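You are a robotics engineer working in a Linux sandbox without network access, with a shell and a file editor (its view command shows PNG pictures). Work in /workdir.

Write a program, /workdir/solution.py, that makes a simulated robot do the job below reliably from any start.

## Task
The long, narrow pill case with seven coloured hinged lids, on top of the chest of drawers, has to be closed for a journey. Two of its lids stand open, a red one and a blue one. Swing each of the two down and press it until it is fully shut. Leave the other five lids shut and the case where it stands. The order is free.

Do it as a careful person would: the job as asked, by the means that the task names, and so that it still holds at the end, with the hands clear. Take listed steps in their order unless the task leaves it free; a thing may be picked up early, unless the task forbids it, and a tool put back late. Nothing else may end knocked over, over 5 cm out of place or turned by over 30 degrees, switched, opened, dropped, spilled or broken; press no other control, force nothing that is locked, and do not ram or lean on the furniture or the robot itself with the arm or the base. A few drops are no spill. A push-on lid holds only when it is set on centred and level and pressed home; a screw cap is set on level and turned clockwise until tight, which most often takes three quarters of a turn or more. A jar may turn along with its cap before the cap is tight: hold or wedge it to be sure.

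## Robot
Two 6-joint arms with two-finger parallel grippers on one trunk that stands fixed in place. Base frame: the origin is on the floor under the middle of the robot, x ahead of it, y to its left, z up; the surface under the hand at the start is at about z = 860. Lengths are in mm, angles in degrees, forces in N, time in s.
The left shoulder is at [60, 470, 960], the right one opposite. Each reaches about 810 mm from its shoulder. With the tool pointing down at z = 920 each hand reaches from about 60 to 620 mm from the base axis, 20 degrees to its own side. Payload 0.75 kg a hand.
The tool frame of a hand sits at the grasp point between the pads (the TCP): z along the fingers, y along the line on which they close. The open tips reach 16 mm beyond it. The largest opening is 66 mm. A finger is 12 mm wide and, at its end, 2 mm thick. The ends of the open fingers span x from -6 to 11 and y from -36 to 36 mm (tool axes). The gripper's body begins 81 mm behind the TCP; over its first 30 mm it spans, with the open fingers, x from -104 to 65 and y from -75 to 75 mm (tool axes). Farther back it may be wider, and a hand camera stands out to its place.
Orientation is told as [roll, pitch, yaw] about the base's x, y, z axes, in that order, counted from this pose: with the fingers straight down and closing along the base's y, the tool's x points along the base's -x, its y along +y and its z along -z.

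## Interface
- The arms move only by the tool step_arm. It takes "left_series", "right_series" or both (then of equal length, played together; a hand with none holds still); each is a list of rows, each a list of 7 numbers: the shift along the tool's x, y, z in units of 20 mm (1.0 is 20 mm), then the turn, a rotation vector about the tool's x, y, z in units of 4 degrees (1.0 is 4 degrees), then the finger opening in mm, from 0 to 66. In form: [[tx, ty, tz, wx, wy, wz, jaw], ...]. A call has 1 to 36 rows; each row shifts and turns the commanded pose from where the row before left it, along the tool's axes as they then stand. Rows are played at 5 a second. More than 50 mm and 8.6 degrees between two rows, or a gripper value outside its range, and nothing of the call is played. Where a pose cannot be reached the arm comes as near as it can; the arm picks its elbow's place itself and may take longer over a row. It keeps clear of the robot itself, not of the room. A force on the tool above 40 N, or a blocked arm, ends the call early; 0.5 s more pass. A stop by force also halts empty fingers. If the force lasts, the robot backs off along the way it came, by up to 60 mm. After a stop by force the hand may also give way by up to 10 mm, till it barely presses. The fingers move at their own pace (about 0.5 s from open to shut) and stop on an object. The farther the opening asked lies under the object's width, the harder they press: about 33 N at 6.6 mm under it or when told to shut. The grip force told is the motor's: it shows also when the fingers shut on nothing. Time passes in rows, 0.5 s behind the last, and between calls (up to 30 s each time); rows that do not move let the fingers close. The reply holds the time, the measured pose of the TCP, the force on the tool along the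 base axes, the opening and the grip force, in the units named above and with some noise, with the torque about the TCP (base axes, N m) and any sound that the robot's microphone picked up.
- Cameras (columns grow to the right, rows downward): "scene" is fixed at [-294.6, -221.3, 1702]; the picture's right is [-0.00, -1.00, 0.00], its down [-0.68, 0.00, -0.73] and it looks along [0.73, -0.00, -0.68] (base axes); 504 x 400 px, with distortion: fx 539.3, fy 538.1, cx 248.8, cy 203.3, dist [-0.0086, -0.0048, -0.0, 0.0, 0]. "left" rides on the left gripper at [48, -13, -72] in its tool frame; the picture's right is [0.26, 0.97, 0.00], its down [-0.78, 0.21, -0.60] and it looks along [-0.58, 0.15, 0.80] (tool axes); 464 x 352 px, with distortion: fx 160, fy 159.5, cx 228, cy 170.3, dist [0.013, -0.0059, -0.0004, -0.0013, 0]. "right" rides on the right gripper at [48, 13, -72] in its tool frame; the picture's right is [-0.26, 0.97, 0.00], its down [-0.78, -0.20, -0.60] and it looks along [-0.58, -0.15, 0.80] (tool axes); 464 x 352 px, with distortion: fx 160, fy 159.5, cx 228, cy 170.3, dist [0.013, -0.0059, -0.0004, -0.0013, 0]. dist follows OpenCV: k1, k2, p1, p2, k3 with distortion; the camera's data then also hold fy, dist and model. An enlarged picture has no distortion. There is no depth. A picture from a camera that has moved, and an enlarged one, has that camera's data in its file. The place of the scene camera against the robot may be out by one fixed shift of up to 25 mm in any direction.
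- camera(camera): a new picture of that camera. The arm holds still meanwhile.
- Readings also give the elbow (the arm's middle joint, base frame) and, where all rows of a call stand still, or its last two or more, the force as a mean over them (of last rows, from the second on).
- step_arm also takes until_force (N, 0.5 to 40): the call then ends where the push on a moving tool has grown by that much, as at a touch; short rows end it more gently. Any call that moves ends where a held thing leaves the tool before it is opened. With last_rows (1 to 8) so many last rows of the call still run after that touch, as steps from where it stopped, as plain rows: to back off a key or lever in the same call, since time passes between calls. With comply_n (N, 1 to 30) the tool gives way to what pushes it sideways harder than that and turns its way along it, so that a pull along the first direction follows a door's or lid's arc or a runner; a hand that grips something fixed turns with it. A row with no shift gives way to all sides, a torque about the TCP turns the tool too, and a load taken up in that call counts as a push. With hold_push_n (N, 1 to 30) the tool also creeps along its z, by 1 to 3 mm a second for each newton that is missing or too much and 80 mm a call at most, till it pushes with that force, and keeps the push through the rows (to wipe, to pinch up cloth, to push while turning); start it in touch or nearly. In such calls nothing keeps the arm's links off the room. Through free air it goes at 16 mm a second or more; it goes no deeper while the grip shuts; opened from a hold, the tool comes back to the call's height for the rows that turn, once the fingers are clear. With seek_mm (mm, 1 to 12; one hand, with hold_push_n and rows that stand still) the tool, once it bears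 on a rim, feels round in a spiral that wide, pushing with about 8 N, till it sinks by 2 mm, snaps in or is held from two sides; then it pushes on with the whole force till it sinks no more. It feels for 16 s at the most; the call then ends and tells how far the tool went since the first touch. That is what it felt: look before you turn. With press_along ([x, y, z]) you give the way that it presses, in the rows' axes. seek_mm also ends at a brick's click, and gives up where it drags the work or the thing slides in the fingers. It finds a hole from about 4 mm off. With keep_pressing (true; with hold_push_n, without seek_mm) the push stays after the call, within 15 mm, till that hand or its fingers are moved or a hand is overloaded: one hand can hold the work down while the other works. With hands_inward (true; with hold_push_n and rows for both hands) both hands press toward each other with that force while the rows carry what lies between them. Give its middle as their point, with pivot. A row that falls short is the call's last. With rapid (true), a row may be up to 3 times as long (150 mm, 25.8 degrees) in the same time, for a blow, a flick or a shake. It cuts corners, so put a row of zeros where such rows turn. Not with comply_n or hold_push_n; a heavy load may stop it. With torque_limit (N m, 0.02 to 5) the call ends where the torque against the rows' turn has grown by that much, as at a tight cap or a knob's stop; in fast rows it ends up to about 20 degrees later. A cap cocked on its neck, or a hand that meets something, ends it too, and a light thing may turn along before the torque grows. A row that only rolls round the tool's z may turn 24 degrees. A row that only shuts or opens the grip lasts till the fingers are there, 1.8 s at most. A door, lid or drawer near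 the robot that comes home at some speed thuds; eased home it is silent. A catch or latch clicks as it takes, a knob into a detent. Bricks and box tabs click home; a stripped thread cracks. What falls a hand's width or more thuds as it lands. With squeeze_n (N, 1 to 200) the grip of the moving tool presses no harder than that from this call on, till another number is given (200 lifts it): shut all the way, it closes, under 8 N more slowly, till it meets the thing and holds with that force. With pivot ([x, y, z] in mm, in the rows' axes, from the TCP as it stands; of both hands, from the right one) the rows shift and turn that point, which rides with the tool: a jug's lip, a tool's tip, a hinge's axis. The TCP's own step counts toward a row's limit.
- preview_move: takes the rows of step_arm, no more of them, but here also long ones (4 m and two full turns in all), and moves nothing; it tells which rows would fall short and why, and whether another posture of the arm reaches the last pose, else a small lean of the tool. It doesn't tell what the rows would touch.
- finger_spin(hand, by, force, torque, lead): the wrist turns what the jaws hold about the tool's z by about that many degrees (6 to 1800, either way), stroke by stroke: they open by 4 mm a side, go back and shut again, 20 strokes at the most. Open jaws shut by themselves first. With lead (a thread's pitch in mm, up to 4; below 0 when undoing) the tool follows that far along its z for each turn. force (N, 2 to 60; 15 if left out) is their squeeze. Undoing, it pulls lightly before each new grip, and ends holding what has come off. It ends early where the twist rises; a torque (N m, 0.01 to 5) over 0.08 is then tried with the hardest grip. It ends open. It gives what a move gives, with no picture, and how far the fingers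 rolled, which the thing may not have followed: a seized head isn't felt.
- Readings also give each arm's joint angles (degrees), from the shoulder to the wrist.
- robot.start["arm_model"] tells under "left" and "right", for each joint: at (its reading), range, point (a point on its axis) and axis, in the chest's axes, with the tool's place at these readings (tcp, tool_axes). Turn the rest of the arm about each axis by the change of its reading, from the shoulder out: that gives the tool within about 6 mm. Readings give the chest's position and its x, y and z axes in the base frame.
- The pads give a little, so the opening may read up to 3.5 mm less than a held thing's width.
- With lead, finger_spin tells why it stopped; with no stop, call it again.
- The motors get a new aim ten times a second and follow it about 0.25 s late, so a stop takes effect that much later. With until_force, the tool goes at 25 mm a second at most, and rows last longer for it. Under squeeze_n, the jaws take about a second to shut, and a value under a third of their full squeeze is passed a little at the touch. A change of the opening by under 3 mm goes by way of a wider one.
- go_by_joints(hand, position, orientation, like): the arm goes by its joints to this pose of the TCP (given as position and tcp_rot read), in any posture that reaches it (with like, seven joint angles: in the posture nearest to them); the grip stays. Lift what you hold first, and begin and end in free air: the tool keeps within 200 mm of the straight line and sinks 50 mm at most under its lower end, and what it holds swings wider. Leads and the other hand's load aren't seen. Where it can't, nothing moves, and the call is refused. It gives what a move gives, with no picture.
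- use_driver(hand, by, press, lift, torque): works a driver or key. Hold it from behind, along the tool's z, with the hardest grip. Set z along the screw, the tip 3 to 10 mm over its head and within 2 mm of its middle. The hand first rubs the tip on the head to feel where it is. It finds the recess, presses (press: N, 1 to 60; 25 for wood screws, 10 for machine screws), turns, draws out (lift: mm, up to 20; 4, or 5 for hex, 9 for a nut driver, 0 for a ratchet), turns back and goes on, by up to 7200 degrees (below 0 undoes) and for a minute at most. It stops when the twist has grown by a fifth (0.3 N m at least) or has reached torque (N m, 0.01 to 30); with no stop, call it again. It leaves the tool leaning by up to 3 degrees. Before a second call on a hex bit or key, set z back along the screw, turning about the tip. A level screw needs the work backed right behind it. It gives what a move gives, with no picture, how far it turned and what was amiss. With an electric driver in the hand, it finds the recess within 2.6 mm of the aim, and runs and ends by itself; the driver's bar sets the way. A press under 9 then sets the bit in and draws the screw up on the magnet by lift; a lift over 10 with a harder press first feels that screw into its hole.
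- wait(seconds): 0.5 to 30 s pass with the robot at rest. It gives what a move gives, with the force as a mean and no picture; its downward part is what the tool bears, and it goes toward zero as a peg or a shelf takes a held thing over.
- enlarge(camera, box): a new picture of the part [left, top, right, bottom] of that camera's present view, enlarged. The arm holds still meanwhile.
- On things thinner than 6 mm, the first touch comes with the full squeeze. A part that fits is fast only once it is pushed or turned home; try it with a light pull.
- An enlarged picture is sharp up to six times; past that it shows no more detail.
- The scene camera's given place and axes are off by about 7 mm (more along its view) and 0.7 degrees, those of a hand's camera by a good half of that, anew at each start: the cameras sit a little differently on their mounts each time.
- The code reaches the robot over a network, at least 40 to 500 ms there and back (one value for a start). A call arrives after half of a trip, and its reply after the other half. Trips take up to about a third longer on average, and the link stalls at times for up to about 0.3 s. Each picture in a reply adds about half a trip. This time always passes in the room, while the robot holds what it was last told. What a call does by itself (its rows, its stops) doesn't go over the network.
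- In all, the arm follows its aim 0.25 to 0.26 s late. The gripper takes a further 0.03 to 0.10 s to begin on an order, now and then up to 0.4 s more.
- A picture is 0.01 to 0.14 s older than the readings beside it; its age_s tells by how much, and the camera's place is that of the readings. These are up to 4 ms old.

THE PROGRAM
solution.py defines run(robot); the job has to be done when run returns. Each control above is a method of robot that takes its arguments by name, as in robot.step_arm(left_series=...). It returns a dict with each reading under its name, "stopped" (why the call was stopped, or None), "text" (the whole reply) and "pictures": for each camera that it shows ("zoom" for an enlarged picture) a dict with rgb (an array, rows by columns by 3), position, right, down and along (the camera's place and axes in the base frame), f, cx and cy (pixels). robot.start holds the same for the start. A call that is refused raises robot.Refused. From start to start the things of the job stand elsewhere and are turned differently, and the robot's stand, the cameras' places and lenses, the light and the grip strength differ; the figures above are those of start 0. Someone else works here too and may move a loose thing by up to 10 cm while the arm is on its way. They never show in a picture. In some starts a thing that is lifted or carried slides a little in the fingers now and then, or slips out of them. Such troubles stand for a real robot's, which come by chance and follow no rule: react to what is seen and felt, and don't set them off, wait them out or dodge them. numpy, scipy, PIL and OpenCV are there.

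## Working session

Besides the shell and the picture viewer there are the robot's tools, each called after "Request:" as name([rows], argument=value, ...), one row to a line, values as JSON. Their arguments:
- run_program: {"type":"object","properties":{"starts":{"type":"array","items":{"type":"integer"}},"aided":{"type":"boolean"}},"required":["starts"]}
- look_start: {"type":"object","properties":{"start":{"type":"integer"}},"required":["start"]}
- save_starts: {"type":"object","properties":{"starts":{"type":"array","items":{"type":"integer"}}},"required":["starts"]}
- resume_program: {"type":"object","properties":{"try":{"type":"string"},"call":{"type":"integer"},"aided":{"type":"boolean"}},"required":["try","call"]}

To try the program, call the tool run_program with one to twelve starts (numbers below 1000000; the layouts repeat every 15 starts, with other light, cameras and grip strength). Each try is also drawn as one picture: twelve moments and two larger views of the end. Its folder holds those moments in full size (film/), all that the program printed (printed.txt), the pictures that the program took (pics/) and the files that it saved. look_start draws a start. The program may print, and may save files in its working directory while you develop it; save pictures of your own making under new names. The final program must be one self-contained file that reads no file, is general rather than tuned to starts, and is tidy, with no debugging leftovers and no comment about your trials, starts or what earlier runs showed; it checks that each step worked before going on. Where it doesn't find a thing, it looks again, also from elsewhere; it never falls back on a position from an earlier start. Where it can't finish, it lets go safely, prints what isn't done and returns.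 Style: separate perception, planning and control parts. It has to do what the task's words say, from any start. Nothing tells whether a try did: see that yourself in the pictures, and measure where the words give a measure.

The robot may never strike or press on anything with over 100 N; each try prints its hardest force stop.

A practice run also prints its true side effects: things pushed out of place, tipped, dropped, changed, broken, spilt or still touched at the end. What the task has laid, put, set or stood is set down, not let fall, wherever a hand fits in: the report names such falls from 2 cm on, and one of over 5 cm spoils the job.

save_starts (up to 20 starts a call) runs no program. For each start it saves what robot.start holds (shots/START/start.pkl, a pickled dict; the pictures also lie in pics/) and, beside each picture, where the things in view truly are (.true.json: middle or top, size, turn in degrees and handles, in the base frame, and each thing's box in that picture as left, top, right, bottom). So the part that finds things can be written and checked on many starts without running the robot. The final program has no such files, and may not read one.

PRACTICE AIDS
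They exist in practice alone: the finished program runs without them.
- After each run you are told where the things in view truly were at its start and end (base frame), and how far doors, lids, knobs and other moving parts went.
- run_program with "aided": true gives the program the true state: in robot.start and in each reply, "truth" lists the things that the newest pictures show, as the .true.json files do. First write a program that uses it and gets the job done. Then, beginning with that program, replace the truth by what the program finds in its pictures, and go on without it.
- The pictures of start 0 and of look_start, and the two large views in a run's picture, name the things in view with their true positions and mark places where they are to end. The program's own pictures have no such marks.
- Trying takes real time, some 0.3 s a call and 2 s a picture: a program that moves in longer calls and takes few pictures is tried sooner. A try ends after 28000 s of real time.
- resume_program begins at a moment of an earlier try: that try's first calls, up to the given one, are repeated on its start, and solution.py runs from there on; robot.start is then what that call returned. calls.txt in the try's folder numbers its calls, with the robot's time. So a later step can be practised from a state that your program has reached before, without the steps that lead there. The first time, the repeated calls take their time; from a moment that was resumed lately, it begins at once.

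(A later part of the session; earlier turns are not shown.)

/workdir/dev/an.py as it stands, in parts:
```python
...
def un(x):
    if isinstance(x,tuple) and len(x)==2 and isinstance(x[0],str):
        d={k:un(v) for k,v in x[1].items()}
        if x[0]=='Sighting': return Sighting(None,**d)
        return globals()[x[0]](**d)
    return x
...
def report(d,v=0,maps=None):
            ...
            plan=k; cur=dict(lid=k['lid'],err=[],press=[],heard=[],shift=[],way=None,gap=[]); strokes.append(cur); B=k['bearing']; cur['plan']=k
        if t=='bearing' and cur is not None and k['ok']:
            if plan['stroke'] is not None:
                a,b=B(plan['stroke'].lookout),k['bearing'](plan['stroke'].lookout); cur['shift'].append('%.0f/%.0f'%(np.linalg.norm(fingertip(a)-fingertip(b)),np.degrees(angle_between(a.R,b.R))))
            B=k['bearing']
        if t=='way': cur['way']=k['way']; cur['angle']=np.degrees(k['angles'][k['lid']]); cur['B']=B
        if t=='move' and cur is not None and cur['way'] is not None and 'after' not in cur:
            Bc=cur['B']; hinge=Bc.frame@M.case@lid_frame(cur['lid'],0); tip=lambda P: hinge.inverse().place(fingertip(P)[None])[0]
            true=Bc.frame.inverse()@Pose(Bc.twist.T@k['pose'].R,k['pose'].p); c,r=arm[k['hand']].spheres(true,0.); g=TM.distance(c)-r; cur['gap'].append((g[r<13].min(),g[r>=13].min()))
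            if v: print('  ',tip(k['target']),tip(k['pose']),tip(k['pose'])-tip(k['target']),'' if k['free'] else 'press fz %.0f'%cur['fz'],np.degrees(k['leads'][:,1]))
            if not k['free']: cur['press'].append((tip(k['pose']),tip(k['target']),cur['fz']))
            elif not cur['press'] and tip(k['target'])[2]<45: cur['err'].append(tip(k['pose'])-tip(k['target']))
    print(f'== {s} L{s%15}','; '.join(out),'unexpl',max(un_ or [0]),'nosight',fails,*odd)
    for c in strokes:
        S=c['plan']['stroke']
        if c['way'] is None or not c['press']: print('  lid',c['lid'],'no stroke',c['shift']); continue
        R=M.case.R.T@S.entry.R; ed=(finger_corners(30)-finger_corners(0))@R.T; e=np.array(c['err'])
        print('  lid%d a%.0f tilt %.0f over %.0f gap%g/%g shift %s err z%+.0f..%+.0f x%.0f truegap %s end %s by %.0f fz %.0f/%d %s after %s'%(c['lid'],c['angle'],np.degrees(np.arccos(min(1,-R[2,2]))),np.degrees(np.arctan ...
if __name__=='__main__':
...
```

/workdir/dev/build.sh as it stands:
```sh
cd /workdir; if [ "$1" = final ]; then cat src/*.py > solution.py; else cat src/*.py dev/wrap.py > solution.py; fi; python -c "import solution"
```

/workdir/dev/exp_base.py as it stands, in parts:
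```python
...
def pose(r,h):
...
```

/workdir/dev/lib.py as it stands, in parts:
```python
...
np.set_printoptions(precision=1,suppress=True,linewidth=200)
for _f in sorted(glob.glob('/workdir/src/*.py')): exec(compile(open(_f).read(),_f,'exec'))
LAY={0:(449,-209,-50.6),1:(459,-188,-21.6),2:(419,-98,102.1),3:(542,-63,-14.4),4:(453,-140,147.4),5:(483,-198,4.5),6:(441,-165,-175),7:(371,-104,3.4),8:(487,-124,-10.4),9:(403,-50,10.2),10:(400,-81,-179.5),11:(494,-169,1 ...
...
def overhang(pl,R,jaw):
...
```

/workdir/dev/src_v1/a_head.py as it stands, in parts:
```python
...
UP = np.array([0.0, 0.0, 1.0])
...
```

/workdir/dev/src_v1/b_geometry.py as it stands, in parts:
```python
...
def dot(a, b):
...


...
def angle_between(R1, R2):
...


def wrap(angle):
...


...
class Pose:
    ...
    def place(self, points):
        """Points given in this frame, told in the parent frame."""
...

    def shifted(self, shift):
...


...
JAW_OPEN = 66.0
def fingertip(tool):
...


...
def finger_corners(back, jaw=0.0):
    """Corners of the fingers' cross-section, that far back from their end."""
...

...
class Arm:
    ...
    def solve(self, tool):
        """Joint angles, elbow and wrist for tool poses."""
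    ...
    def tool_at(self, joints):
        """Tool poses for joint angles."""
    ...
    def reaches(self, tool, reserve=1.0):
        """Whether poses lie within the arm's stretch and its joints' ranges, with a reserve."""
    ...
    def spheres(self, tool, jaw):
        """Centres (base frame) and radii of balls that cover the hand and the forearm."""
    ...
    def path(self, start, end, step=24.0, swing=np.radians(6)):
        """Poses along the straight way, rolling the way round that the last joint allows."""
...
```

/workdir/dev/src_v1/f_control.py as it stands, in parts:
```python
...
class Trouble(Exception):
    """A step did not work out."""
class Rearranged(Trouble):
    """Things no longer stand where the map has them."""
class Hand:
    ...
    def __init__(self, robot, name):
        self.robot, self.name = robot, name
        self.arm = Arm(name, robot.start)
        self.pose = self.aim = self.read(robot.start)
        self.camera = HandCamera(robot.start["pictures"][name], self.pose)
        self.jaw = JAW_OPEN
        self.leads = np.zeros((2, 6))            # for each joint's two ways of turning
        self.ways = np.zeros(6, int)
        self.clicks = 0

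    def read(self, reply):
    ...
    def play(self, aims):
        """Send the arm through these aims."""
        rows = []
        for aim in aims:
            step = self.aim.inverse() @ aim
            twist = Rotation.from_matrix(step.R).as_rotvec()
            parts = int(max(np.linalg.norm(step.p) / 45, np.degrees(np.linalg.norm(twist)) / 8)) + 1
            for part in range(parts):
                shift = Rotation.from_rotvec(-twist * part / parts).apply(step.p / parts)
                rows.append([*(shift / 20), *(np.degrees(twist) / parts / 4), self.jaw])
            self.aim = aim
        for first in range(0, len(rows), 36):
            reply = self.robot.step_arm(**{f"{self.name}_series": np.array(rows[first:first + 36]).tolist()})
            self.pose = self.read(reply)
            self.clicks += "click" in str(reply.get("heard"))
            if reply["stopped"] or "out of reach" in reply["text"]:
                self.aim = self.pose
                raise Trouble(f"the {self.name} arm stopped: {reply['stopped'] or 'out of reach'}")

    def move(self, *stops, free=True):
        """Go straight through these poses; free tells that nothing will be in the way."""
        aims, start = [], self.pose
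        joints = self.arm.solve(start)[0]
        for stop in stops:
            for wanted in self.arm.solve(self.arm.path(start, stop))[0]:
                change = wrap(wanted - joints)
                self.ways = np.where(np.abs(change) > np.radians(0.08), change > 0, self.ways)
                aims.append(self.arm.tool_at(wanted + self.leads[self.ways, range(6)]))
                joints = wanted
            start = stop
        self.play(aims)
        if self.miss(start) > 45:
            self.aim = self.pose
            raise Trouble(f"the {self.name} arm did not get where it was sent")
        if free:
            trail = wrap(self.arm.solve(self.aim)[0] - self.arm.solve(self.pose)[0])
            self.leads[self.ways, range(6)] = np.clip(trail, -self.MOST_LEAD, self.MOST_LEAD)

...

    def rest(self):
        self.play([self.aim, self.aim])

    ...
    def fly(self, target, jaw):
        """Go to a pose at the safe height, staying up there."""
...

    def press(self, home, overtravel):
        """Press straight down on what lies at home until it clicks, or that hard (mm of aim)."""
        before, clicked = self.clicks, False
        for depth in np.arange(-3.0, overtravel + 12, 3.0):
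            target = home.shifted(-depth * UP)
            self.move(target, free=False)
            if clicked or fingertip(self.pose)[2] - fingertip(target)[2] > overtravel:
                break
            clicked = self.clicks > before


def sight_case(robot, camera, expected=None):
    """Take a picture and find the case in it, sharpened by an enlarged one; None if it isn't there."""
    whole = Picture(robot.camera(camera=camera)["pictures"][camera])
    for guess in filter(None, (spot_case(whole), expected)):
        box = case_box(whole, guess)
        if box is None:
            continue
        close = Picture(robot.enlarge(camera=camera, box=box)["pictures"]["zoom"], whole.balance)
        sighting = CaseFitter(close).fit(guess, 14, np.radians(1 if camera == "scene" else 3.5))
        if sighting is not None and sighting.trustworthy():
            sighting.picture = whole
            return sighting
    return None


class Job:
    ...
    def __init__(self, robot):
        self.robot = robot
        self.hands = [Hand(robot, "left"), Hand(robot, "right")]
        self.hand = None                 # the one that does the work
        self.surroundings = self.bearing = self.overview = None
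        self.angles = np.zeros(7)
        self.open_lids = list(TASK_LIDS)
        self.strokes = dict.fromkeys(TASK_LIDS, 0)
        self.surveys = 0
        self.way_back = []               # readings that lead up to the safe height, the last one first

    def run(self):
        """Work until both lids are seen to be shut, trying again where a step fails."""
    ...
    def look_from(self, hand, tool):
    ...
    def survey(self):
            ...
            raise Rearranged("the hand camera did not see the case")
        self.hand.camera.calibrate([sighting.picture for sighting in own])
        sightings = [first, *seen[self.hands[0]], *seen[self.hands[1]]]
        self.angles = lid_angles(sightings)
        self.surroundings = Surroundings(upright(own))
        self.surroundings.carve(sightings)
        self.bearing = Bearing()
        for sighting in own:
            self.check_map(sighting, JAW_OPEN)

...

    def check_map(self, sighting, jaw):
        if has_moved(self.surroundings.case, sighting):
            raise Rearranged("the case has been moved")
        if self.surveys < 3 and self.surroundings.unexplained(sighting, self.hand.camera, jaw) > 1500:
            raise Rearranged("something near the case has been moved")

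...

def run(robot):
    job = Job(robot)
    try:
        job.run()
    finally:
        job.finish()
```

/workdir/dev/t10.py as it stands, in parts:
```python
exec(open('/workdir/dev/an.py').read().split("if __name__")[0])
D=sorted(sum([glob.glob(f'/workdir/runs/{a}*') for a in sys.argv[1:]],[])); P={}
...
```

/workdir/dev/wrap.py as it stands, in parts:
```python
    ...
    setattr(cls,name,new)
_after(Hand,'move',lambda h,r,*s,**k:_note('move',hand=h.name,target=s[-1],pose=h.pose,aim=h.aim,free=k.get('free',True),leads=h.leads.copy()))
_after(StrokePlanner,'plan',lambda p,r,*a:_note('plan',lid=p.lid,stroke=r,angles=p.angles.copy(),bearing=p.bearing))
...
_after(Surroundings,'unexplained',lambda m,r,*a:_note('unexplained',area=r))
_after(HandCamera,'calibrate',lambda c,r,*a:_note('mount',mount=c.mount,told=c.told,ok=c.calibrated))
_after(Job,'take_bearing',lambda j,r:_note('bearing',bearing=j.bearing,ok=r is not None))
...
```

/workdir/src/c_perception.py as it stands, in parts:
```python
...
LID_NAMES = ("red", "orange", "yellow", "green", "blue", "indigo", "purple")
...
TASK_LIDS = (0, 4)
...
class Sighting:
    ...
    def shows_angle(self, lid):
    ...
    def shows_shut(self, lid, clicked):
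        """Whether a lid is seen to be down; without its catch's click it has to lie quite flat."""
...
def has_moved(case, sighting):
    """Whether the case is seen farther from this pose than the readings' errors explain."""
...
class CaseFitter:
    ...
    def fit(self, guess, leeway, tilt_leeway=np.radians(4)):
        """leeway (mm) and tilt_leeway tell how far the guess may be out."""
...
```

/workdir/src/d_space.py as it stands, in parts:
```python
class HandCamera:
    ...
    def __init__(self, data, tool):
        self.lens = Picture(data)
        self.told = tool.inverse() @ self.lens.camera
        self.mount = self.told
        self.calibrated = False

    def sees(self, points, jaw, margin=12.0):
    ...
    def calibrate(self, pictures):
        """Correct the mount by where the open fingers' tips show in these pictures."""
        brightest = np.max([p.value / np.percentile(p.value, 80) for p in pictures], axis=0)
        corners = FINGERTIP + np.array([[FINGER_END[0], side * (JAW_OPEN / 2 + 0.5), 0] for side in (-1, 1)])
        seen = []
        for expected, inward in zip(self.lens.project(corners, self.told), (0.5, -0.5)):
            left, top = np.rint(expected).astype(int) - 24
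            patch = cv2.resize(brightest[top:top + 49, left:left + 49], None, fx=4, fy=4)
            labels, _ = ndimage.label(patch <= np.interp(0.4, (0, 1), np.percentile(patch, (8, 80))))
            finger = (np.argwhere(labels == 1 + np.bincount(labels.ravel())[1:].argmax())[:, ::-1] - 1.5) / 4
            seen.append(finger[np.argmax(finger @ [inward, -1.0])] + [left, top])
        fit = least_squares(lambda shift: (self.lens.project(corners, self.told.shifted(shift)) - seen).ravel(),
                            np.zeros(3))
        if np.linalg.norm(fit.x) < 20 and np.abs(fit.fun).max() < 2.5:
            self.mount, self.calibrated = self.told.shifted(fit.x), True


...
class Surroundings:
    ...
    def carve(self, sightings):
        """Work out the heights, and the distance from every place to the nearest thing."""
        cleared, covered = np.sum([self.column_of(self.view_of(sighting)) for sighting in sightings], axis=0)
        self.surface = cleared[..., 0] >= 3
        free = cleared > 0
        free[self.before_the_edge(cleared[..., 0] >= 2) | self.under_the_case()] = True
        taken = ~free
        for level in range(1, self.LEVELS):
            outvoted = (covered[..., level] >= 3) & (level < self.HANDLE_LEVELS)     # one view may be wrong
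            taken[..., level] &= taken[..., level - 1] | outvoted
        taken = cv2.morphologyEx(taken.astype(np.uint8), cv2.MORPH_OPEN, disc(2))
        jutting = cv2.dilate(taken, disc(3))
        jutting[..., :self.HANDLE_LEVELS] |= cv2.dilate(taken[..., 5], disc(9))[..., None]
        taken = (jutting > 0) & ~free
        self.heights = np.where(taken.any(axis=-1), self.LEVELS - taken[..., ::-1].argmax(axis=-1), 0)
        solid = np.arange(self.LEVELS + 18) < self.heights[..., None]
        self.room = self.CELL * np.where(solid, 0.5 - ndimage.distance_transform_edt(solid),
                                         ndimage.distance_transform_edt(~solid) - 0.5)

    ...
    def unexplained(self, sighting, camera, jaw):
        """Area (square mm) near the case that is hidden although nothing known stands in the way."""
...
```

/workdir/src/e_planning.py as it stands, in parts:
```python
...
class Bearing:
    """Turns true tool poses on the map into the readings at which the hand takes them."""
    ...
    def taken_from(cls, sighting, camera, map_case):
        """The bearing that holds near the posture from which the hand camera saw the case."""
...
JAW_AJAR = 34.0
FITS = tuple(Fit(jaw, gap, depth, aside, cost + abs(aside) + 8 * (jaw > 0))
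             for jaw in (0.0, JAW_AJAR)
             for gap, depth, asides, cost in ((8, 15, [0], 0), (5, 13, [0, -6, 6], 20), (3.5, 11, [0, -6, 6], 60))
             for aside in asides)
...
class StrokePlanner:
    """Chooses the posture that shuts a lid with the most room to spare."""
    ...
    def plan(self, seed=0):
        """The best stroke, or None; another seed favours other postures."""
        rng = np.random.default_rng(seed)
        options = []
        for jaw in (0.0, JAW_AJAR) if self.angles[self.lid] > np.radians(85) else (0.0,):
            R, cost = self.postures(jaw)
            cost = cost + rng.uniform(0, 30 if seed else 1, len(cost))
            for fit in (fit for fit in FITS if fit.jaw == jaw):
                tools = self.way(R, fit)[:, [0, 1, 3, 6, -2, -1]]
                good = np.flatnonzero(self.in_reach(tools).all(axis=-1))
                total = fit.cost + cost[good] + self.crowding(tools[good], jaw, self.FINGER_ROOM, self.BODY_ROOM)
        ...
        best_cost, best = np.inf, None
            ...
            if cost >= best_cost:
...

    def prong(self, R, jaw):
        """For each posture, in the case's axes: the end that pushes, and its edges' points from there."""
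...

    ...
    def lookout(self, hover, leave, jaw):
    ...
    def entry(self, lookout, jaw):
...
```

View /workdir/pics/m0.png

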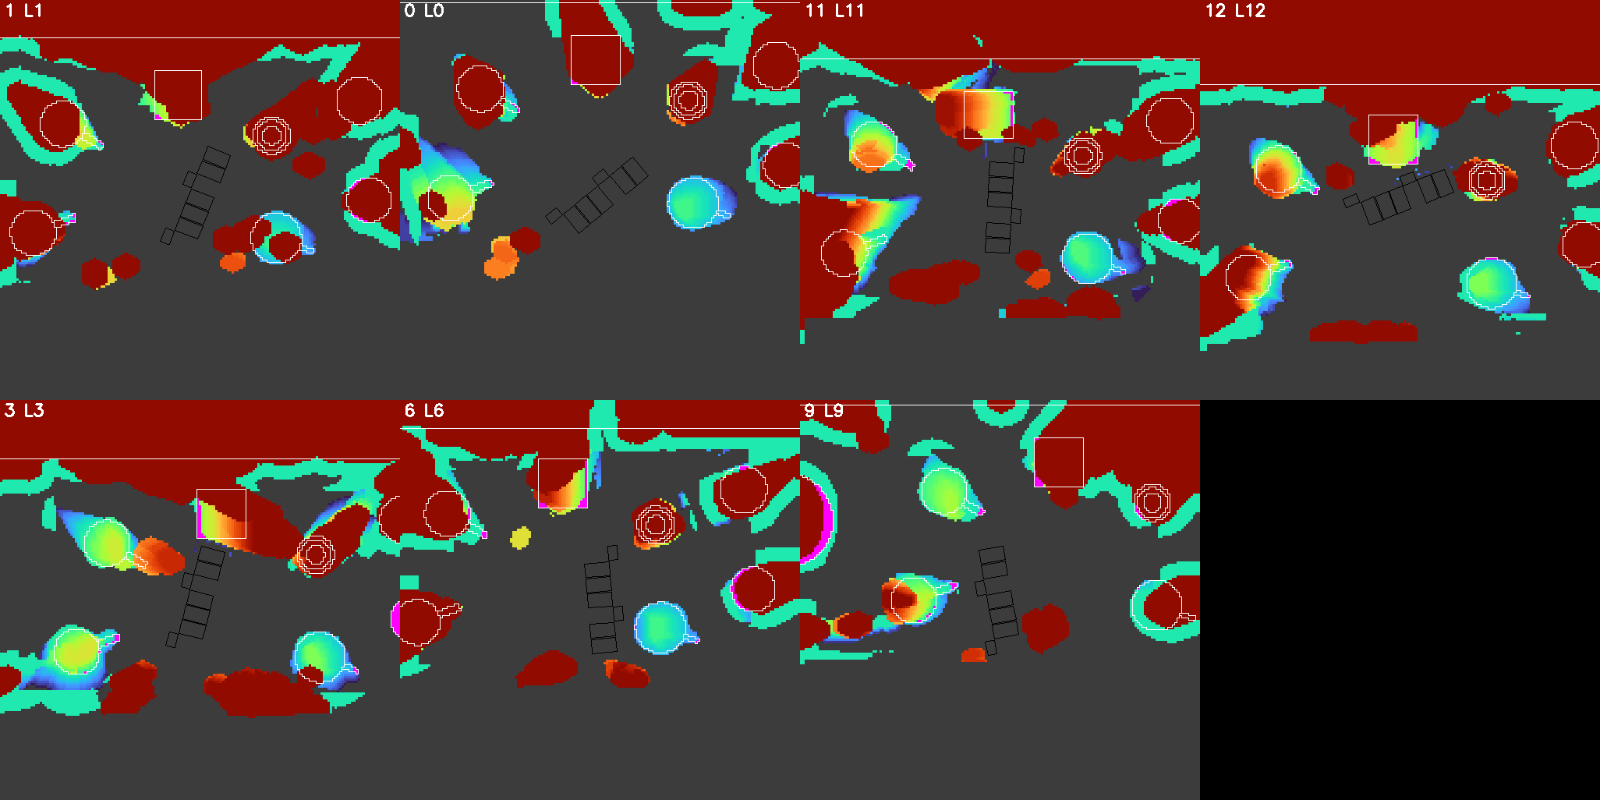

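```bash
cd /workdir; cat > dev/ed.py <<'E'
def sub(fn,old,new,cnt=1):
    s=open(fn).read(); assert s.count(old)>=1,(fn,old); assert cnt!=1 or s.count(old)==1,(fn,old,s.count(old)); open(fn,'w').write(s.replace(old,new))
def between(fn,a,b,new):
    s=open(fn).read(); i=s.index(a); j=s.index(b,i) if b else len(s); open(fn,'w').write(s[:i]+new+s[j:])
A,B,C,D,P,F=['/workdir/src/'+x+'.py' for x in('a_head','b_geometry','c_perception','d_space','e_planning','f_control')]
E
python - <<'E'
exec(open('/workdir/dev/ed.py').read())
between(F,'    def move(self, *stops','    def rest(self)','''    def move(self, *stops, start=None, gently=False, free=True):
        """Go straight through these poses, from start or from where the hand is.

        Gently, the steps are short and a joint takes up its slack before it turns round.
        free tells that nothing will hold the hand back, so that the leads can be learnt.
        """
        start = start or self.pose
        before = self.arm.solve(self.pose)[0]
        wanted = farthest = self.arm.solve(start)[0]
        aims = []
        for stop in stops:
            for ahead in self.arm.solve(self.arm.path(start, stop, 2.5 if gently else 24.0))[0]:
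                gain = wrap(ahead - farthest) * (2 * self.ways - 1)
                turns = gain < -np.radians(0.1)
                farthest = np.where(turns | (gain > 0), ahead, farthest)
                old_lead = self.lead()
                self.ways = self.ways ^ turns
                if gently and turns.any():
                    aims += [wanted + old_lead + share * (self.lead() - old_lead) for share in (0.6, 0.9, 1.0)]
                wanted = ahead
                aims.append(wanted + self.lead())
            start = stop
        self.play(self.arm.tool_at(np.array(aims)))
        if self.miss(start) > 45:
            self.aim = self.pose
            raise Trouble(f"the {self.name} arm did not get where it was sent")
        if free:
            now, sign = self.arm.solve(self.pose)[0], 2 * self.ways - 1
            pulling = (np.abs(wrap(now - before)) > np.radians(0.15)) | (wrap(wanted - now) * sign > 0)
            trail = np.clip(wrap(aims[-1] - now), -self.MOST_LEAD, self.MOST_LEAD)
            self.leads[self.ways, range(6)] = np.where(pulling, trail, self.lead())

    def lead(self):
        return self.leads[self.ways, range(6)]

    def miss(self, target):
        return np.linalg.norm(fingertip(self.pose) - fingertip(target))

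    def settle(self, target, within, tries=3):
        """Move, and correct until the fingertip is that near to its place."""
        for _ in range(tries):
            self.move(target, gently=self.miss(target) < 40)
            if self.miss(target) < within:
                break

    def lower(self, target):
        """Go a short way down along the fingers; False if something holds them up."""
        held_up = []
        for _ in range(2):
            self.move(target, gently=True)
            held_up.append(dot(fingertip(target) - fingertip(self.pose), target.R[:, 2]))
            if self.miss(target) < 3.0:
                break
        return min(held_up) < 5.0

''')
between(F,'    def press(self','\n\ndef sight_case','''    def press(self, home, overtravel):
        """Press straight down on what lies at home: by overtravel (mm of aim), or lightly after a click."""
        start = home.shifted(6 * UP)
        for depth in np.arange(-3.0, overtravel + 10, 2.5):
            target = home.shifted(-depth * UP)
            self.move(target, start=start, gently=True, free=False)
            if fingertip(self.pose)[2] - fingertip(target)[2] > (4.0 if self.clicked else overtravel):
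                break
            start = target
''')
sub(F,'        self.clicks = 0\n','        self.clicked = False\n')
sub(F,'''self.clicks += "click" in str(reply.get("heard"))''','''self.clicked |= "click" in str(reply.get("heard"))''')
sub(F,'''        self.strokes = dict.fromkeys(TASK_LIDS, 0)
''','''        self.strokes = dict.fromkeys(TASK_LIDS, 0)
        self.latched = dict.fromkeys(TASK_LIDS, False)      # whether its catch was heard
''')
between(F,'    def check_map','\n\ndef run(robot)','''    def check_map(self, sighting):
        if has_moved(self.surroundings.case, sighting):
            raise Rearranged("the case has been moved")
        if self.surveys < 3 and self.surroundings.unexplained(sighting, self.hand.camera, self.hand.jaw) > 1500:
            raise Rearranged("something near the case has been moved")

    def take_bearing(self):
        """Look at the case from where the hand is; None if it can't be seen."""
        self.hand.rest()
        sighting = sight_case(self.robot, self.hand.name, self.bearing.frame @ self.surroundings.case)
        if sighting:
            self.check_map(sighting)
            self.bearing = Bearing.taken_from(sighting, self.hand.camera, self.surroundings.case)
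        return sighting

    def approach(self, stroke):
        """Go down to the stroke's lookout, taking new bearings until the hand is truly there."""
        hand = self.hand
        hand.fly(self.bearing(stroke.entry), stroke.fit.jaw)
        self.way_back.append(hand.pose)
        self.take_bearing()
        for _ in range(3):
            hand.settle(self.bearing(stroke.lookout), 4.0)
            sighting = self.take_bearing()
            if sighting is None:
                raise Trouble("the case is not to be seen from close by")
            there = self.bearing(stroke.lookout)
            if hand.miss(there) < 10 and angle_between(hand.pose.R, there.R) < np.radians(3):
                break
        self.way_back.append(hand.pose)
        return sighting

    def judge(self, lid, sighting):
        """Note how a lid stands, and strike it off the list once it has been pressed and is down."""
        if sighting.shows_angle(lid):
            self.angles[lid] = sighting.angles[lid]
        if self.strokes[lid] and sighting.shows_shut(lid, self.latched[lid]):
            self.angles[lid] = 0.0
            self.open_lids.remove(lid)
        return lid not in self.open_lids

    def shut_lid(self, lid, seed):
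        """Go to one lid, stroke it shut and look whether it is."""
        hand = self.hand
        planner = StrokePlanner(hand.arm, hand.camera, self.surroundings, self.bearing, self.angles, lid)
        stroke = planner.plan(seed + self.strokes[lid])
        if stroke is None:
            raise Trouble(f"no posture reaches the {LID_NAMES[lid]} lid")
        if self.judge(lid, self.approach(stroke)):
            return
        if stroke.fit not in planner.fits():
            raise Trouble(f"the {LID_NAMES[lid]} lid stands otherwise than planned for")
        way = self.bearing(planner.way(stroke.entry.R[None], stroke.fit)[0])
        if not hand.arm.reaches(way, reserve=0.4).all():
            raise Trouble(f"the {LID_NAMES[lid]} lid is out of this posture's reach")
        self.get_behind(lid, way)
        self.swing_down(lid, way)
        sighting = self.take_bearing()
        if sighting is None:
            raise Trouble(f"the {LID_NAMES[lid]} lid is not to be seen after pressing it")
        self.judge(lid, sighting)

    def get_behind(self, lid, way):
        hand, hover, start = self.hand, way[0], way[1]
        hand.move(hover)
        self.way_back.append(hover)
        hand.settle(hover.shifted(way[3].p - start.p), 2.0, tries=2)       # learns the leads for the swing
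        hand.settle(hover, 2.5, tries=2)
        for share in (0.35, 0.7, 1.0):
            if not hand.lower(hover.shifted(share * (start.p - hover.p))):
                raise Trouble(f"something is in the way behind the {LID_NAMES[lid]} lid")

    def swing_down(self, lid, way):
        """Carry the lid round its hinge, press it home and go back to the lookout."""
        hand = self.hand
        self.way_back[-1] = way[-1]
        self.strokes[lid] += 1
        hand.clicked = False
        try:
            for index in range(2, len(way.p) - 2):
                hand.move(way[index], start=way[index - 1], gently=True, free=index < len(way.p) - 3)
            hand.press(way[-2], overtravel=8.0 + 4 * min(self.strokes[lid], 3))
        finally:
            self.latched[lid] |= hand.clicked
        hand.move(self.way_back.pop(), self.way_back.pop())

    def confirm(self):
        """Look at the whole case once more; lids that stand open go back on the list."""
        sighting = self.look_from(self.hand, self.overview)
        for lid in TASK_LIDS:
            if sighting and sighting.shows_angle(lid) and sighting.angles[lid] > np.radians(15):
                self.angles[lid], self.latched[lid] = sighting.angles[lid], False
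                self.open_lids.append(lid)
        return not self.open_lids
''')
sub(F,'self.check_map(sighting, JAW_OPEN)','self.check_map(sighting)')
sub(P,'''        for jaw in (0.0, JAW_AJAR) if self.angles[self.lid] > np.radians(85) else (0.0,):
''','''        for jaw in sorted({fit.jaw for fit in self.fits()}):
''')
sub(P,'''    def prong(self''','''    def fits(self):
        """The fits that suit the lid as it stands."""
        return [fit for fit in FITS if not fit.jaw or self.angles[self.lid] > np.radians(85)]

    def prong(self''')
sub(D,'''        self.calibrated = False
''','')
sub(D,'self.mount, self.calibrated = self.told.shifted(fit.x), True','self.mount = self.told.shifted(fit.x)')
sub('/workdir/dev/wrap.py','ok=c.calibrated','ok=c.mount is not c.told')
sub('/workdir/dev/wrap.py',"free=k.get('free',True)","free=k.get('free',True),ways=h.ways.copy()")
N='/workdir/dev/an.py'
sub(N,"        if x[0]=='Sighting'","        if x[0]=='Fit': d.setdefault('jaw',0.)\n        if x[0]=='Sighting'")
sub(N,"spheres(true,0.)","spheres(true,plan['stroke'].fit.jaw)")
sub(N,"ed=(finger_corners(30)-finger_corners(0))@R.T;","ov=overhang(StrokePlanner(None,None,M,None,None,0),S.entry.R,S.fit.jaw);")
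sub(N,"np.degrees(np.arctan2(-ed[:,1],ed[:,2]).max()),S.fit.gap","ov,S.fit.jaw,S.fit.gap")
sub(N,"gap%g/%g shift","jaw%g gap%g/%g shift")
E
grep -n "def play" -A22 src/f_control.py | head -5; python dev/t9.py 007 008; sh dev/build.sh
```

```text
34:    def play(self, aims):
35-        """Send the arm through these aims."""
36-        rows = []
37-        for aim in aims:
38-            step = self.aim.inverse() @ aim
007_start1 11 1.1s
008_start0 0 1.1s
008_start11 20 1.1s
008_start12 0 1.1s
008_start3 0 1.1s
008_start6 10 1.1s
008_start9 0 1.0s
```

View /workdir/pics/m0.png

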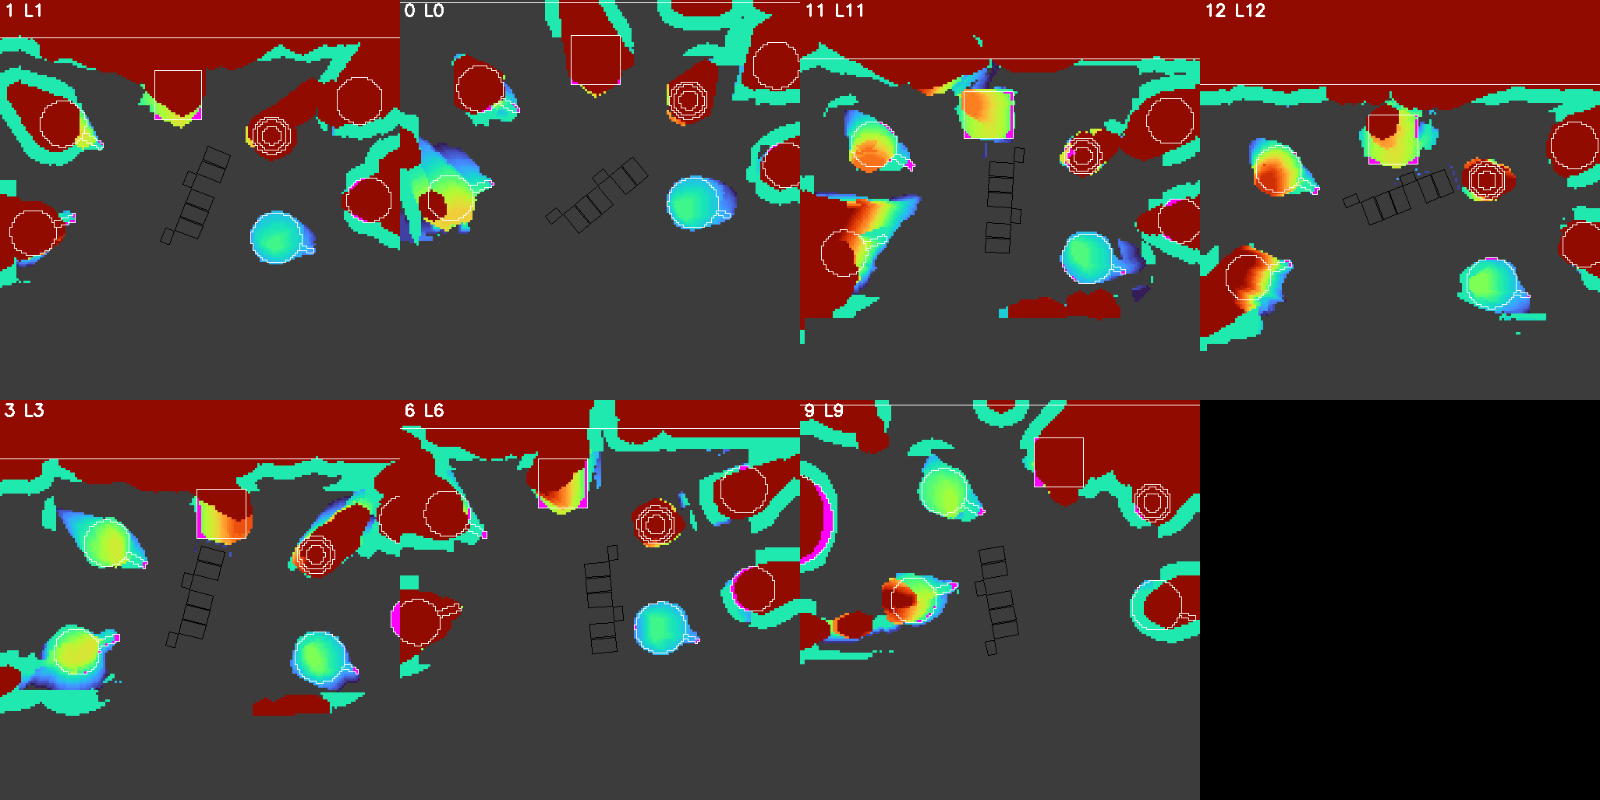

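```bash
cd /workdir; python - <<'E'
exec(open('/workdir/dev/ed.py').read())
sub(D,'''        for level in range(1, self.LEVELS):
            outvoted = (covered[..., level] >= 3) & (level < self.HANDLE_LEVELS)     # one view may be wrong
            taken[..., level] &= taken[..., level - 1] | outvoted''','''        outvoted = (covered >= 3) & (cleared[..., :1] < 2)     # one view alone may have mistaken a thing's foot
        outvoted[..., self.HANDLE_LEVELS:] = False
        for level in range(1, self.LEVELS):
            taken[..., level] &= taken[..., level - 1] | outvoted[..., level]''')
E
python dev/t9.py 007 008; sh dev/build.sh
```

```text
007_start1 15 1.2s
008_start0 0 1.0s
008_start11 20 1.0s
008_start12 0 1.0s
008_start3 0 0.9s
008_start6 10 0.8s
008_start9 0 0.9s
```

Request:
run_program(starts=[27,33,21,24,29])

```text
start 27: the program ran to its end; ended at 169 s after 100 calls; force stops 0; side effects: none; picture: runs/009_start27/film.png
truly, at the start (base frame, mm): Monday lid middle [535.0, -79.0, 904.0], turned to 110.0 degrees (shut 0.0, open 125.0); Friday lid middle [573.0, -175.0, 904.0], turned to 110.0 degrees (shut 0.0, open 125.0); teacup middle [390.0, -330.0, 891.0], turned -110.0 degrees; mug middle [410.0, 80.0, 907.0], turned -70.0 degrees; lid middle [570.0, -310.0, 1070.0], turned -90.0 degrees; water bottle middle [570.0, -310.0, 966.0], turned -90.0 degrees; Thursday lid middle [535.0, -162.0, 884.0], turned to -0.0 degrees (shut 0.0, open 125.0); Wednesday lid middle [526.0, -138.0, 884.0], turned to -0.0 degrees (shut 0.0, open 125.0); Saturday lid middle [554.0, -211.0, 884.0], turned to -0.0 degrees (shut 0.0, open 125.0); Tuesday lid middle [516.0, -114.0, 884.0], turned to -0.0 degrees (shut 0.0, open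 125.0); Sunday lid middle [564.0, -235.0, 884.0], turned to -0.0 degrees (shut 0.0, open 125.0); pill box middle [536.0, -162.0, 871.0], turned -69.0 degrees; Friday tablet middle [546.0, -186.0, 866.0], turned -60.0 degrees; teaspoon middle [350.0, 250.0, 867.0], turned 100.0 degrees; Monday tablet middle [508.0, -89.0, 866.0], turned -60.0 degrees; milk jug middle [440.0, -480.0, 910.0], turned -170.0 degrees
truly, at the end (base frame, mm): Monday lid middle [507.0, -89.0, 884.0], turned to -0.0 degrees (shut 0.0, open 125.0); Friday lid middle [544.0, -186.0, 884.0], turned to -0.0 degrees (shut 0.0, open 125.0); kettle lid middle [540.0, 345.0, 1075.0], turned to -0.0 degrees (shut 0.0, open 82.0); teacup middle [390.0, -330.0, 891.0], turned -110.0 degrees; milk jug middle [440.0, -480.0, 910.0], turned -170.0 degrees; teaspoon middle [350.0, 250.0, 867.0], turned 100.0 degrees; kettle switch middle [443.0, 293.0, 898.0], turned to 0.0 degrees (shut 0.0, open 14.0); lid middle [570.0, -310.0, 1070.0], turned -90.0 degrees; kettle middle [540.0, 317.0, 974.0], turned -90.0 degrees; water bottle middle [570.0, -310.0, 966.0], turned -90.0 degrees; kettle base middle [540.0, 348.0, 871.0], turned -90.0 degrees; mug middle [410.0, 80.0, 907.0], turned -70.0 degrees; Sunday lid middle [563.0, -235.0, 884.0], turned to -0.0 degrees (shut 0.0, open 125.0); Saturday lid middle [554.0, -210.0, 884.0], turned to -0.0 degrees (shut 0.0, open 125.0)
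truly, parts that move: Monday lid turns from 0 (shut) to 125 (open) degrees: 110 at the start, -0 to 110 on the way, -0 at the end; Friday lid turns from 0 (shut) to 125 (open) degrees: 110 at the start, -0 to 110.1 on the way, -0 at the end; Thursday lid turns from 0 (shut) to 125 (open) degrees: -0 at the start, -0 to -0 on the way, -0 at the end; Wednesday lid turns from 0 (shut) to 125 (open) degrees: -0 at the start, -0 to -0 on the way, -0 at the end; Saturday lid turns from 0 (shut) to 125 (open) degrees: -0 at the start, -0 to -0 on the way, -0 at the end; Tuesday lid turns from 0 (shut) to 125 (open) degrees: -0 at the start, -0 to -0 on the way, -0 at the end; Sunday lid turns from 0 (shut) to 125 (open) degrees: -0 at the start, -0 to -0 on the way, -0 at the end; kettle lid turns from 0 (shut) to 82 (open) degrees: -0 at the start, -0 to -0 on the way, -0 at the end
Done: the red and the blue lid are shut.

start 33: the program ran to its end; ended at 182 s after 100 calls; force stops 0; side effects: none; picture: runs/009_start33/film.png
truly, at the start (base frame, mm): Monday lid middle [474.0, -15.0, 904.0], turned to 110.0 degrees (shut 0.0, open 125.0); Friday lid middle [574.0, -41.0, 904.0], turned to 110.0 degrees (shut 0.0, open 125.0); teacup middle [440.0, -280.0, 891.0], turned -110.0 degrees; Monday tablet middle [466.0, -44.0, 866.0], turned -6.0 degrees; Tuesday lid middle [491.0, -51.0, 884.0], turned to -0.0 degrees (shut 0.0, open 125.0); mug middle [460.0, 130.0, 907.0], turned -70.0 degrees; Wednesday lid middle [517.0, -58.0, 884.0], turned to -0.0 degrees (shut 0.0, open 125.0); Thursday lid middle [542.0, -64.0, 884.0], turned to -0.0 degrees (shut 0.0, open 125.0); pill box middle [542.0, -63.0, 871.0], turned -14.0 degrees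; Friday tablet middle [567.0, -69.0, 866.0], turned -6.0 degrees; Saturday lid middle [592.0, -77.0, 884.0], turned to -0.0 degrees (shut 0.0, open 125.0); lid middle [620.0, -260.0, 1070.0], turned -90.0 degrees; water bottle middle [620.0, -260.0, 966.0], turned -90.0 degrees; Sunday lid middle [617.0, -83.0, 884.0], turned to -0.0 degrees (shut 0.0, open 125.0); teaspoon middle [400.0, 300.0, 867.0], turned 100.0 degrees; milk jug middle [490.0, -430.0, 910.0], turned -170.0 degrees
truly, at the end (base frame, mm): Monday lid middle [465.0, -45.0, 884.0], turned to -0.0 degrees (shut 0.0, open 125.0); Friday lid middle [566.0, -71.0, 884.0], turned to -0.0 degrees (shut 0.0, open 125.0); teaspoon middle [400.0, 300.0, 867.0], turned 100.0 degrees; milk jug middle [490.0, -430.0, 910.0], turned -170.0 degrees; kettle lid middle [591.0, 395.0, 1075.0], turned to -0.0 degrees (shut 0.0, open 82.0); kettle switch middle [493.0, 343.0, 898.0], turned to 0.0 degrees (shut 0.0, open 14.0); teacup middle [440.0, -280.0, 891.0], turned -110.0 degrees; kettle middle [590.0, 367.0, 974.0], turned -90.0 degrees; lid middle [620.0, -260.0, 1070.0], turned -90.0 degrees; mug middle [460.0, 130.0, 907.0], turned -70.0 degrees; kettle base middle [590.0, 398.0, 871.0], turned -90.0 degrees; water bottle middle [620.0, -260.0, 966.0], turned -90.0 degrees
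truly, parts that move: Monday lid turns from 0 (shut) to 125 (open) degrees: 110 at the start, -0 to 110 on the way, -0 at the end; Friday lid turns from 0 (shut) to 125 (open) degrees: 110 at the start, -0 to 110.1 on the way, -0 at the end; Tuesday lid turns from 0 (shut) to 125 (open) degrees: -0 at the start, -0 to -0 on the way, -0 at the end; Wednesday lid turns from 0 (shut) to 125 (open) degrees: -0 at the start, -0 to -0 on the way, -0 at the end; Thursday lid turns from 0 (shut) to 125 (open) degrees: -0 at the start, -0 to -0 on the way, -0 at the end; Saturday lid turns from 0 (shut) to 125 (open) degrees: -0 at the start, -0 to -0 on the way, -0 at the end; Sunday lid turns from 0 (shut) to 125 (open) degrees: -0 at the start, -0 to -0 on the way, -0 at the end; kettle lid turns from 0 (shut) to 82 (open) degrees: -0 at the start, -0 to -0 on the way, -0 at the end
Done: the red and the blue lid are shut.

start 21: the program ran to its end; ended at 181 s after 101 calls; force stops 0; side effects: none; picture: runs/009_start21/film.png
truly, at the start (base frame, mm): Monday lid middle [521.0, -187.0, 904.0], turned to 110.0 degrees (shut 0.0, open 125.0); Friday lid middle [418.0, -196.0, 904.0], turned to 110.0 degrees (shut 0.0, open 125.0); mug middle [410.0, 130.0, 907.0], turned -70.0 degrees; teacup middle [390.0, -280.0, 891.0], turned -110.0 degrees; Sunday lid middle [363.0, -171.0, 884.0], turned to -0.0 degrees (shut 0.0, open 125.0); Saturday lid middle [389.0, -169.0, 884.0], turned to -0.0 degrees (shut 0.0, open 125.0); lid middle [570.0, -260.0, 1070.0], turned -90.0 degrees; Friday tablet middle [415.0, -167.0, 866.0], turned -167.0 degrees; Thursday lid middle [441.0, -164.0, 884.0], turned to -0.0 degrees (shut 0.0, open 125.0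); pill box middle [441.0, -165.0, 871.0], turned -175.0 degrees; Wednesday lid middle [467.0, -162.0, 884.0], turned to -0.0 degrees (shut 0.0, open 125.0); milk jug middle [440.0, -430.0, 910.0], turned -170.0 degrees; water bottle middle [570.0, -260.0, 966.0], turned -90.0 degrees; Tuesday lid middle [493.0, -160.0, 884.0], turned to -0.0 degrees (shut 0.0, open 125.0); Monday tablet middle [519.0, -158.0, 866.0], turned -167.0 degrees; mug middle [580.0, 80.0, 907.0], turned -120.0 degrees
truly, at the end (base frame, mm): Monday lid middle [519.0, -157.0, 884.0], turned to -0.0 degrees (shut 0.0, open 125.0); Friday lid middle [415.0, -166.0, 884.0], turned to -0.0 degrees (shut 0.0, open 125.0); milk jug middle [440.0, -430.0, 910.0], turned -170.0 degrees; teaspoon middle [350.0, 300.0, 867.0], turned 100.0 degrees; teacup middle [390.0, -280.0, 891.0], turned -110.0 degrees; lid middle [570.0, -260.0, 1070.0], turned -90.0 degrees; Sunday lid middle [363.0, -170.0, 884.0], turned to -0.0 degrees (shut 0.0, open 125.0); Saturday lid middle [389.0, -168.0, 884.0], turned to -0.0 degrees (shut 0.0, open 125.0); water bottle middle [570.0, -260.0, 966.0], turned -90.0 degrees; mug middle [410.0, 130.0, 907.0], turned -70.0 degrees; Thursday lid middle [441.0, -164.0, 884.0], turned to -0.0 degrees (shut 0.0, open 125.0); pill box middle [441.0, -164.0, 871.0], turned -175.0 degrees; Wednesday lid middle [467.0, -161.0, 884.0], turned to -0.0 degrees (shut 0.0, open 125.0); Tuesday lid middle [493.0, -159.0, 884.0], turned to -0.0 degrees (shut 0.0, open 125.0); jar candle middle [630.0, -410.0, 905.0], turned -100.0 degrees
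truly, parts that move: Monday lid turns from 0 (shut) to 125 (open) degrees: 110 at the start, -0 to 110 on the way, -0 at the end; Friday lid turns from 0 (shut) to 125 (open) degrees: 110 at the start, -0 to 110.1 on the way, -0 at the end; Sunday lid turns from 0 (shut) to 125 (open) degrees: -0 at the start, -0 to -0 on the way, -0 at the end; Saturday lid turns from 0 (shut) to 125 (open) degrees: -0 at the start, -0 to -0 on the way, -0 at the end; Thursday lid turns from 0 (shut) to 125 (open) degrees: -0 at the start, -0 to -0 on the way, -0 at the end; Wednesday lid turns from 0 (shut) to 125 (open) degrees: -0 at the start, -0 to -0 on the way, -0 at the end; Tuesday lid turns from 0 (shut) to 125 (open) degrees: -0 at the start, -0 to -0 on the way, -0 at the end; kettle lid turns from 0 (shut) to 82 (open) degrees: -0 at the start, -0 to -0 on the way, -0 at the end
Done: the red and the blue lid are shut.

start 24: the program ran to its end; ended at 164 s after 98 calls; force stops 0; side effects: none; picture: runs/009_start24/film.png
truly, at the start (base frame, mm): Monday lid middle [321.0, -35.0, 904.0], turned to 110.0 degrees (shut 0.0, open 125.0); Friday lid middle [423.0, -17.0, 904.0], turned to 110.0 degrees (shut 0.0, open 125.0); mug middle [410.0, 80.0, 907.0], turned -70.0 degrees; Wednesday lid middle [378.0, -56.0, 884.0], turned to -0.0 degrees (shut 0.0, open 125.0); Tuesday lid middle [352.0, -60.0, 884.0], turned to -0.0 degrees (shut 0.0, open 125.0); Thursday lid middle [403.0, -51.0, 884.0], turned to -0.0 degrees (shut 0.0, open 125.0); pill box middle [403.0, -50.0, 871.0], turned 10.0 degrees; Saturday lid middle [454.0, -42.0, 884.0], turned to -0.0 degrees (shut 0.0, open 125.0); teacup middle [390.0, -330.0, 891.0],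 turned -110.0 degrees; Monday tablet middle [326.0, -64.0, 866.0], turned 18.0 degrees; Friday tablet middle [429.0, -45.0, 866.0], turned 18.0 degrees; Sunday lid middle [480.0, -37.0, 884.0], turned to -0.0 degrees (shut 0.0, open 125.0); lid middle [570.0, -310.0, 1070.0], turned -90.0 degrees; teaspoon middle [350.0, 250.0, 867.0], turned 100.0 degrees; water bottle middle [570.0, -310.0, 966.0], turned -90.0 degrees; mug middle [580.0, 30.0, 907.0], turned -120.0 degrees
truly, at the end (base frame, mm): Monday lid middle [326.0, -65.0, 884.0], turned to -0.0 degrees (shut 0.0, open 125.0); Friday lid middle [429.0, -47.0, 884.0], turned to -0.0 degrees (shut 0.0, open 125.0); kettle lid middle [541.0, 345.0, 1075.0], turned to -0.0 degrees (shut 0.0, open 82.0); teacup middle [390.0, -330.0, 891.0], turned -110.0 degrees; milk jug middle [440.0, -480.0, 910.0], turned -170.0 degrees; teaspoon middle [350.0, 250.0, 867.0], turned 100.0 degrees; kettle switch middle [443.0, 293.0, 898.0], turned to 0.0 degrees (shut 0.0, open 14.0); lid middle [570.0, -310.0, 1070.0], turned -90.0 degrees; kettle middle [540.0, 317.0, 974.0], turned -90.0 degrees; water bottle middle [570.0, -310.0, 966.0], turned -90.0 degrees; kettle base middle [540.0, 348.0, 871.0], turned -90.0 degrees; mug middle [410.0, 80.0, 907.0], turned -70.0 degrees
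truly, parts that move: Monday lid turns from 0 (shut) to 125 (open) degrees: 110 at the start, -0 to 110 on the way, -0 at the end; Friday lid turns from 0 (shut) to 125 (open) degrees: 110 at the start, -0 to 110.1 on the way, -0 at the end; Wednesday lid turns from 0 (shut) to 125 (open) degrees: -0 at the start, -0 to -0 on the way, -0 at the end; Tuesday lid turns from 0 (shut) to 125 (open) degrees: -0 at the start, -0 to -0 on the way, -0 at the end; Thursday lid turns from 0 (shut) to 125 (open) degrees: -0 at the start, -0 to -0 on the way, -0 at the end; Saturday lid turns from 0 (shut) to 125 (open) degrees: -0 at the start, -0 to -0 on the way, -0 at the end; Sunday lid turns from 0 (shut) to 125 (open) degrees: -0 at the start, -0 to -0 on the way, -0 at the end; kettle switch turns from 0 (shut) to 14 (open) degrees: 0 at the start, 0 to 0 on the way, 0 at the end
Done: the red and the blue lid are shut.

start 29: the program ran to its end; ended at 207 s after 101 calls; force stops 0; side effects: none; picture: runs/009_start29/film.png
truly, at the start (base frame, mm): Monday lid middle [425.0, -94.0, 904.0], turned to 110.0 degrees (shut 0.0, open 125.0); Friday lid middle [454.0, -194.0, 904.0], turned to 110.0 degrees (shut 0.0, open 125.0); mug middle [410.0, 30.0, 907.0], turned -70.0 degrees; Saturday lid middle [433.0, -227.0, 884.0], turned to -0.0 degrees (shut 0.0, open 125.0); Sunday lid middle [440.0, -252.0, 884.0], turned to -0.0 degrees (shut 0.0, open 125.0); Thursday lid middle [418.0, -177.0, 884.0], turned to -0.0 degrees (shut 0.0, open 125.0); Monday tablet middle [397.0, -102.0, 866.0], turned -65.0 degrees; Tuesday lid middle [403.0, -127.0, 884.0], turned to -0.0 degrees (shut 0.0, open 125.0); teacup middle [390.0, -380.0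, 891.0], turned -110.0 degrees; Wednesday lid middle [411.0, -152.0, 884.0], turned to -0.0 degrees (shut 0.0, open 125.0); lid middle [570.0, -360.0, 1070.0], turned -90.0 degrees; Friday tablet middle [426.0, -202.0, 866.0], turned -65.0 degrees; pill box middle [419.0, -177.0, 871.0], turned -73.0 degrees; teaspoon middle [350.0, 200.0, 867.0], turned 100.0 degrees; water bottle middle [570.0, -360.0, 966.0], turned -90.0 degrees; kettle switch middle [443.0, 243.0, 898.0], turned to 0.0 degrees (shut 0.0, open 14.0)
truly, at the end (base frame, mm): Monday lid middle [396.0, -102.0, 884.0], turned to -0.0 degrees (shut 0.0, open 125.0); Friday lid middle [425.0, -202.0, 884.0], turned to -0.0 degrees (shut 0.0, open 125.0); teacup middle [390.0, -380.0, 891.0], turned -110.0 degrees; kettle lid middle [541.0, 295.0, 1075.0], turned to -0.0 degrees (shut 0.0, open 82.0); milk jug middle [440.0, -530.0, 910.0], turned -170.0 degrees; lid middle [570.0, -360.0, 1070.0], turned -90.0 degrees; teaspoon middle [350.0, 200.0, 867.0], turned 100.0 degrees; kettle switch middle [443.0, 243.0, 898.0], turned to 0.0 degrees (shut 0.0, open 14.0); Sunday lid middle [440.0, -252.0, 884.0], turned to -0.0 degrees (shut 0.0, open 125.0); Saturday lid middle [433.0, -227.0, 884.0], turned to -0.0 degrees (shut 0.0, open 125.0); water bottle middle [570.0, -360.0, 966.0], turned -90.0 degrees; kettle middle [540.0, 267.0, 974.0], turned -90.0 degrees; Thursday lid middle [418.0, -177.0, 884.0], turned to -0.0 degrees (shut 0.0, open 125.0); pill box middle [419.0, -177.0, 871.0], turned -73.0 degrees; Wednesday lid middle [411.0, -152.0, 884.0], turned to -0.0 degrees (shut 0.0, open 125.0); kettle base middle [540.0, 298.0, 871.0], turned -90.0 degrees
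truly, parts that move: Monday lid turns from 0 (shut) to 125 (open) degrees: 110 at the start, -0 to 110 on the way, -0 at the end; Friday lid turns from 0 (shut) to 125 (open) degrees: 110 at the start, -0 to 110.1 on the way, -0 at the end; Saturday lid turns from 0 (shut) to 125 (open) degrees: -0 at the start, -0 to -0 on the way, -0 at the end; Sunday lid turns from 0 (shut) to 125 (open) degrees: -0 at the start, -0 to -0 on the way, -0 at the end; Thursday lid turns from 0 (shut) to 125 (open) degrees: -0 at the start, -0 to -0 on the way, -0 at the end; Tuesday lid turns from 0 (shut) to 125 (open) degrees: -0 at the start, -0 to -0 on the way, -0 at the end; Wednesday lid turns from 0 (shut) to 125 (open) degrees: -0 at the start, -0 to -0 on the way, -0 at the end; kettle switch turns from 0 (shut) to 14 (open) degrees: 0 at the start, 0 to 0 on the way, 0 at the end
Done: the red and the blue lid are shut.
```

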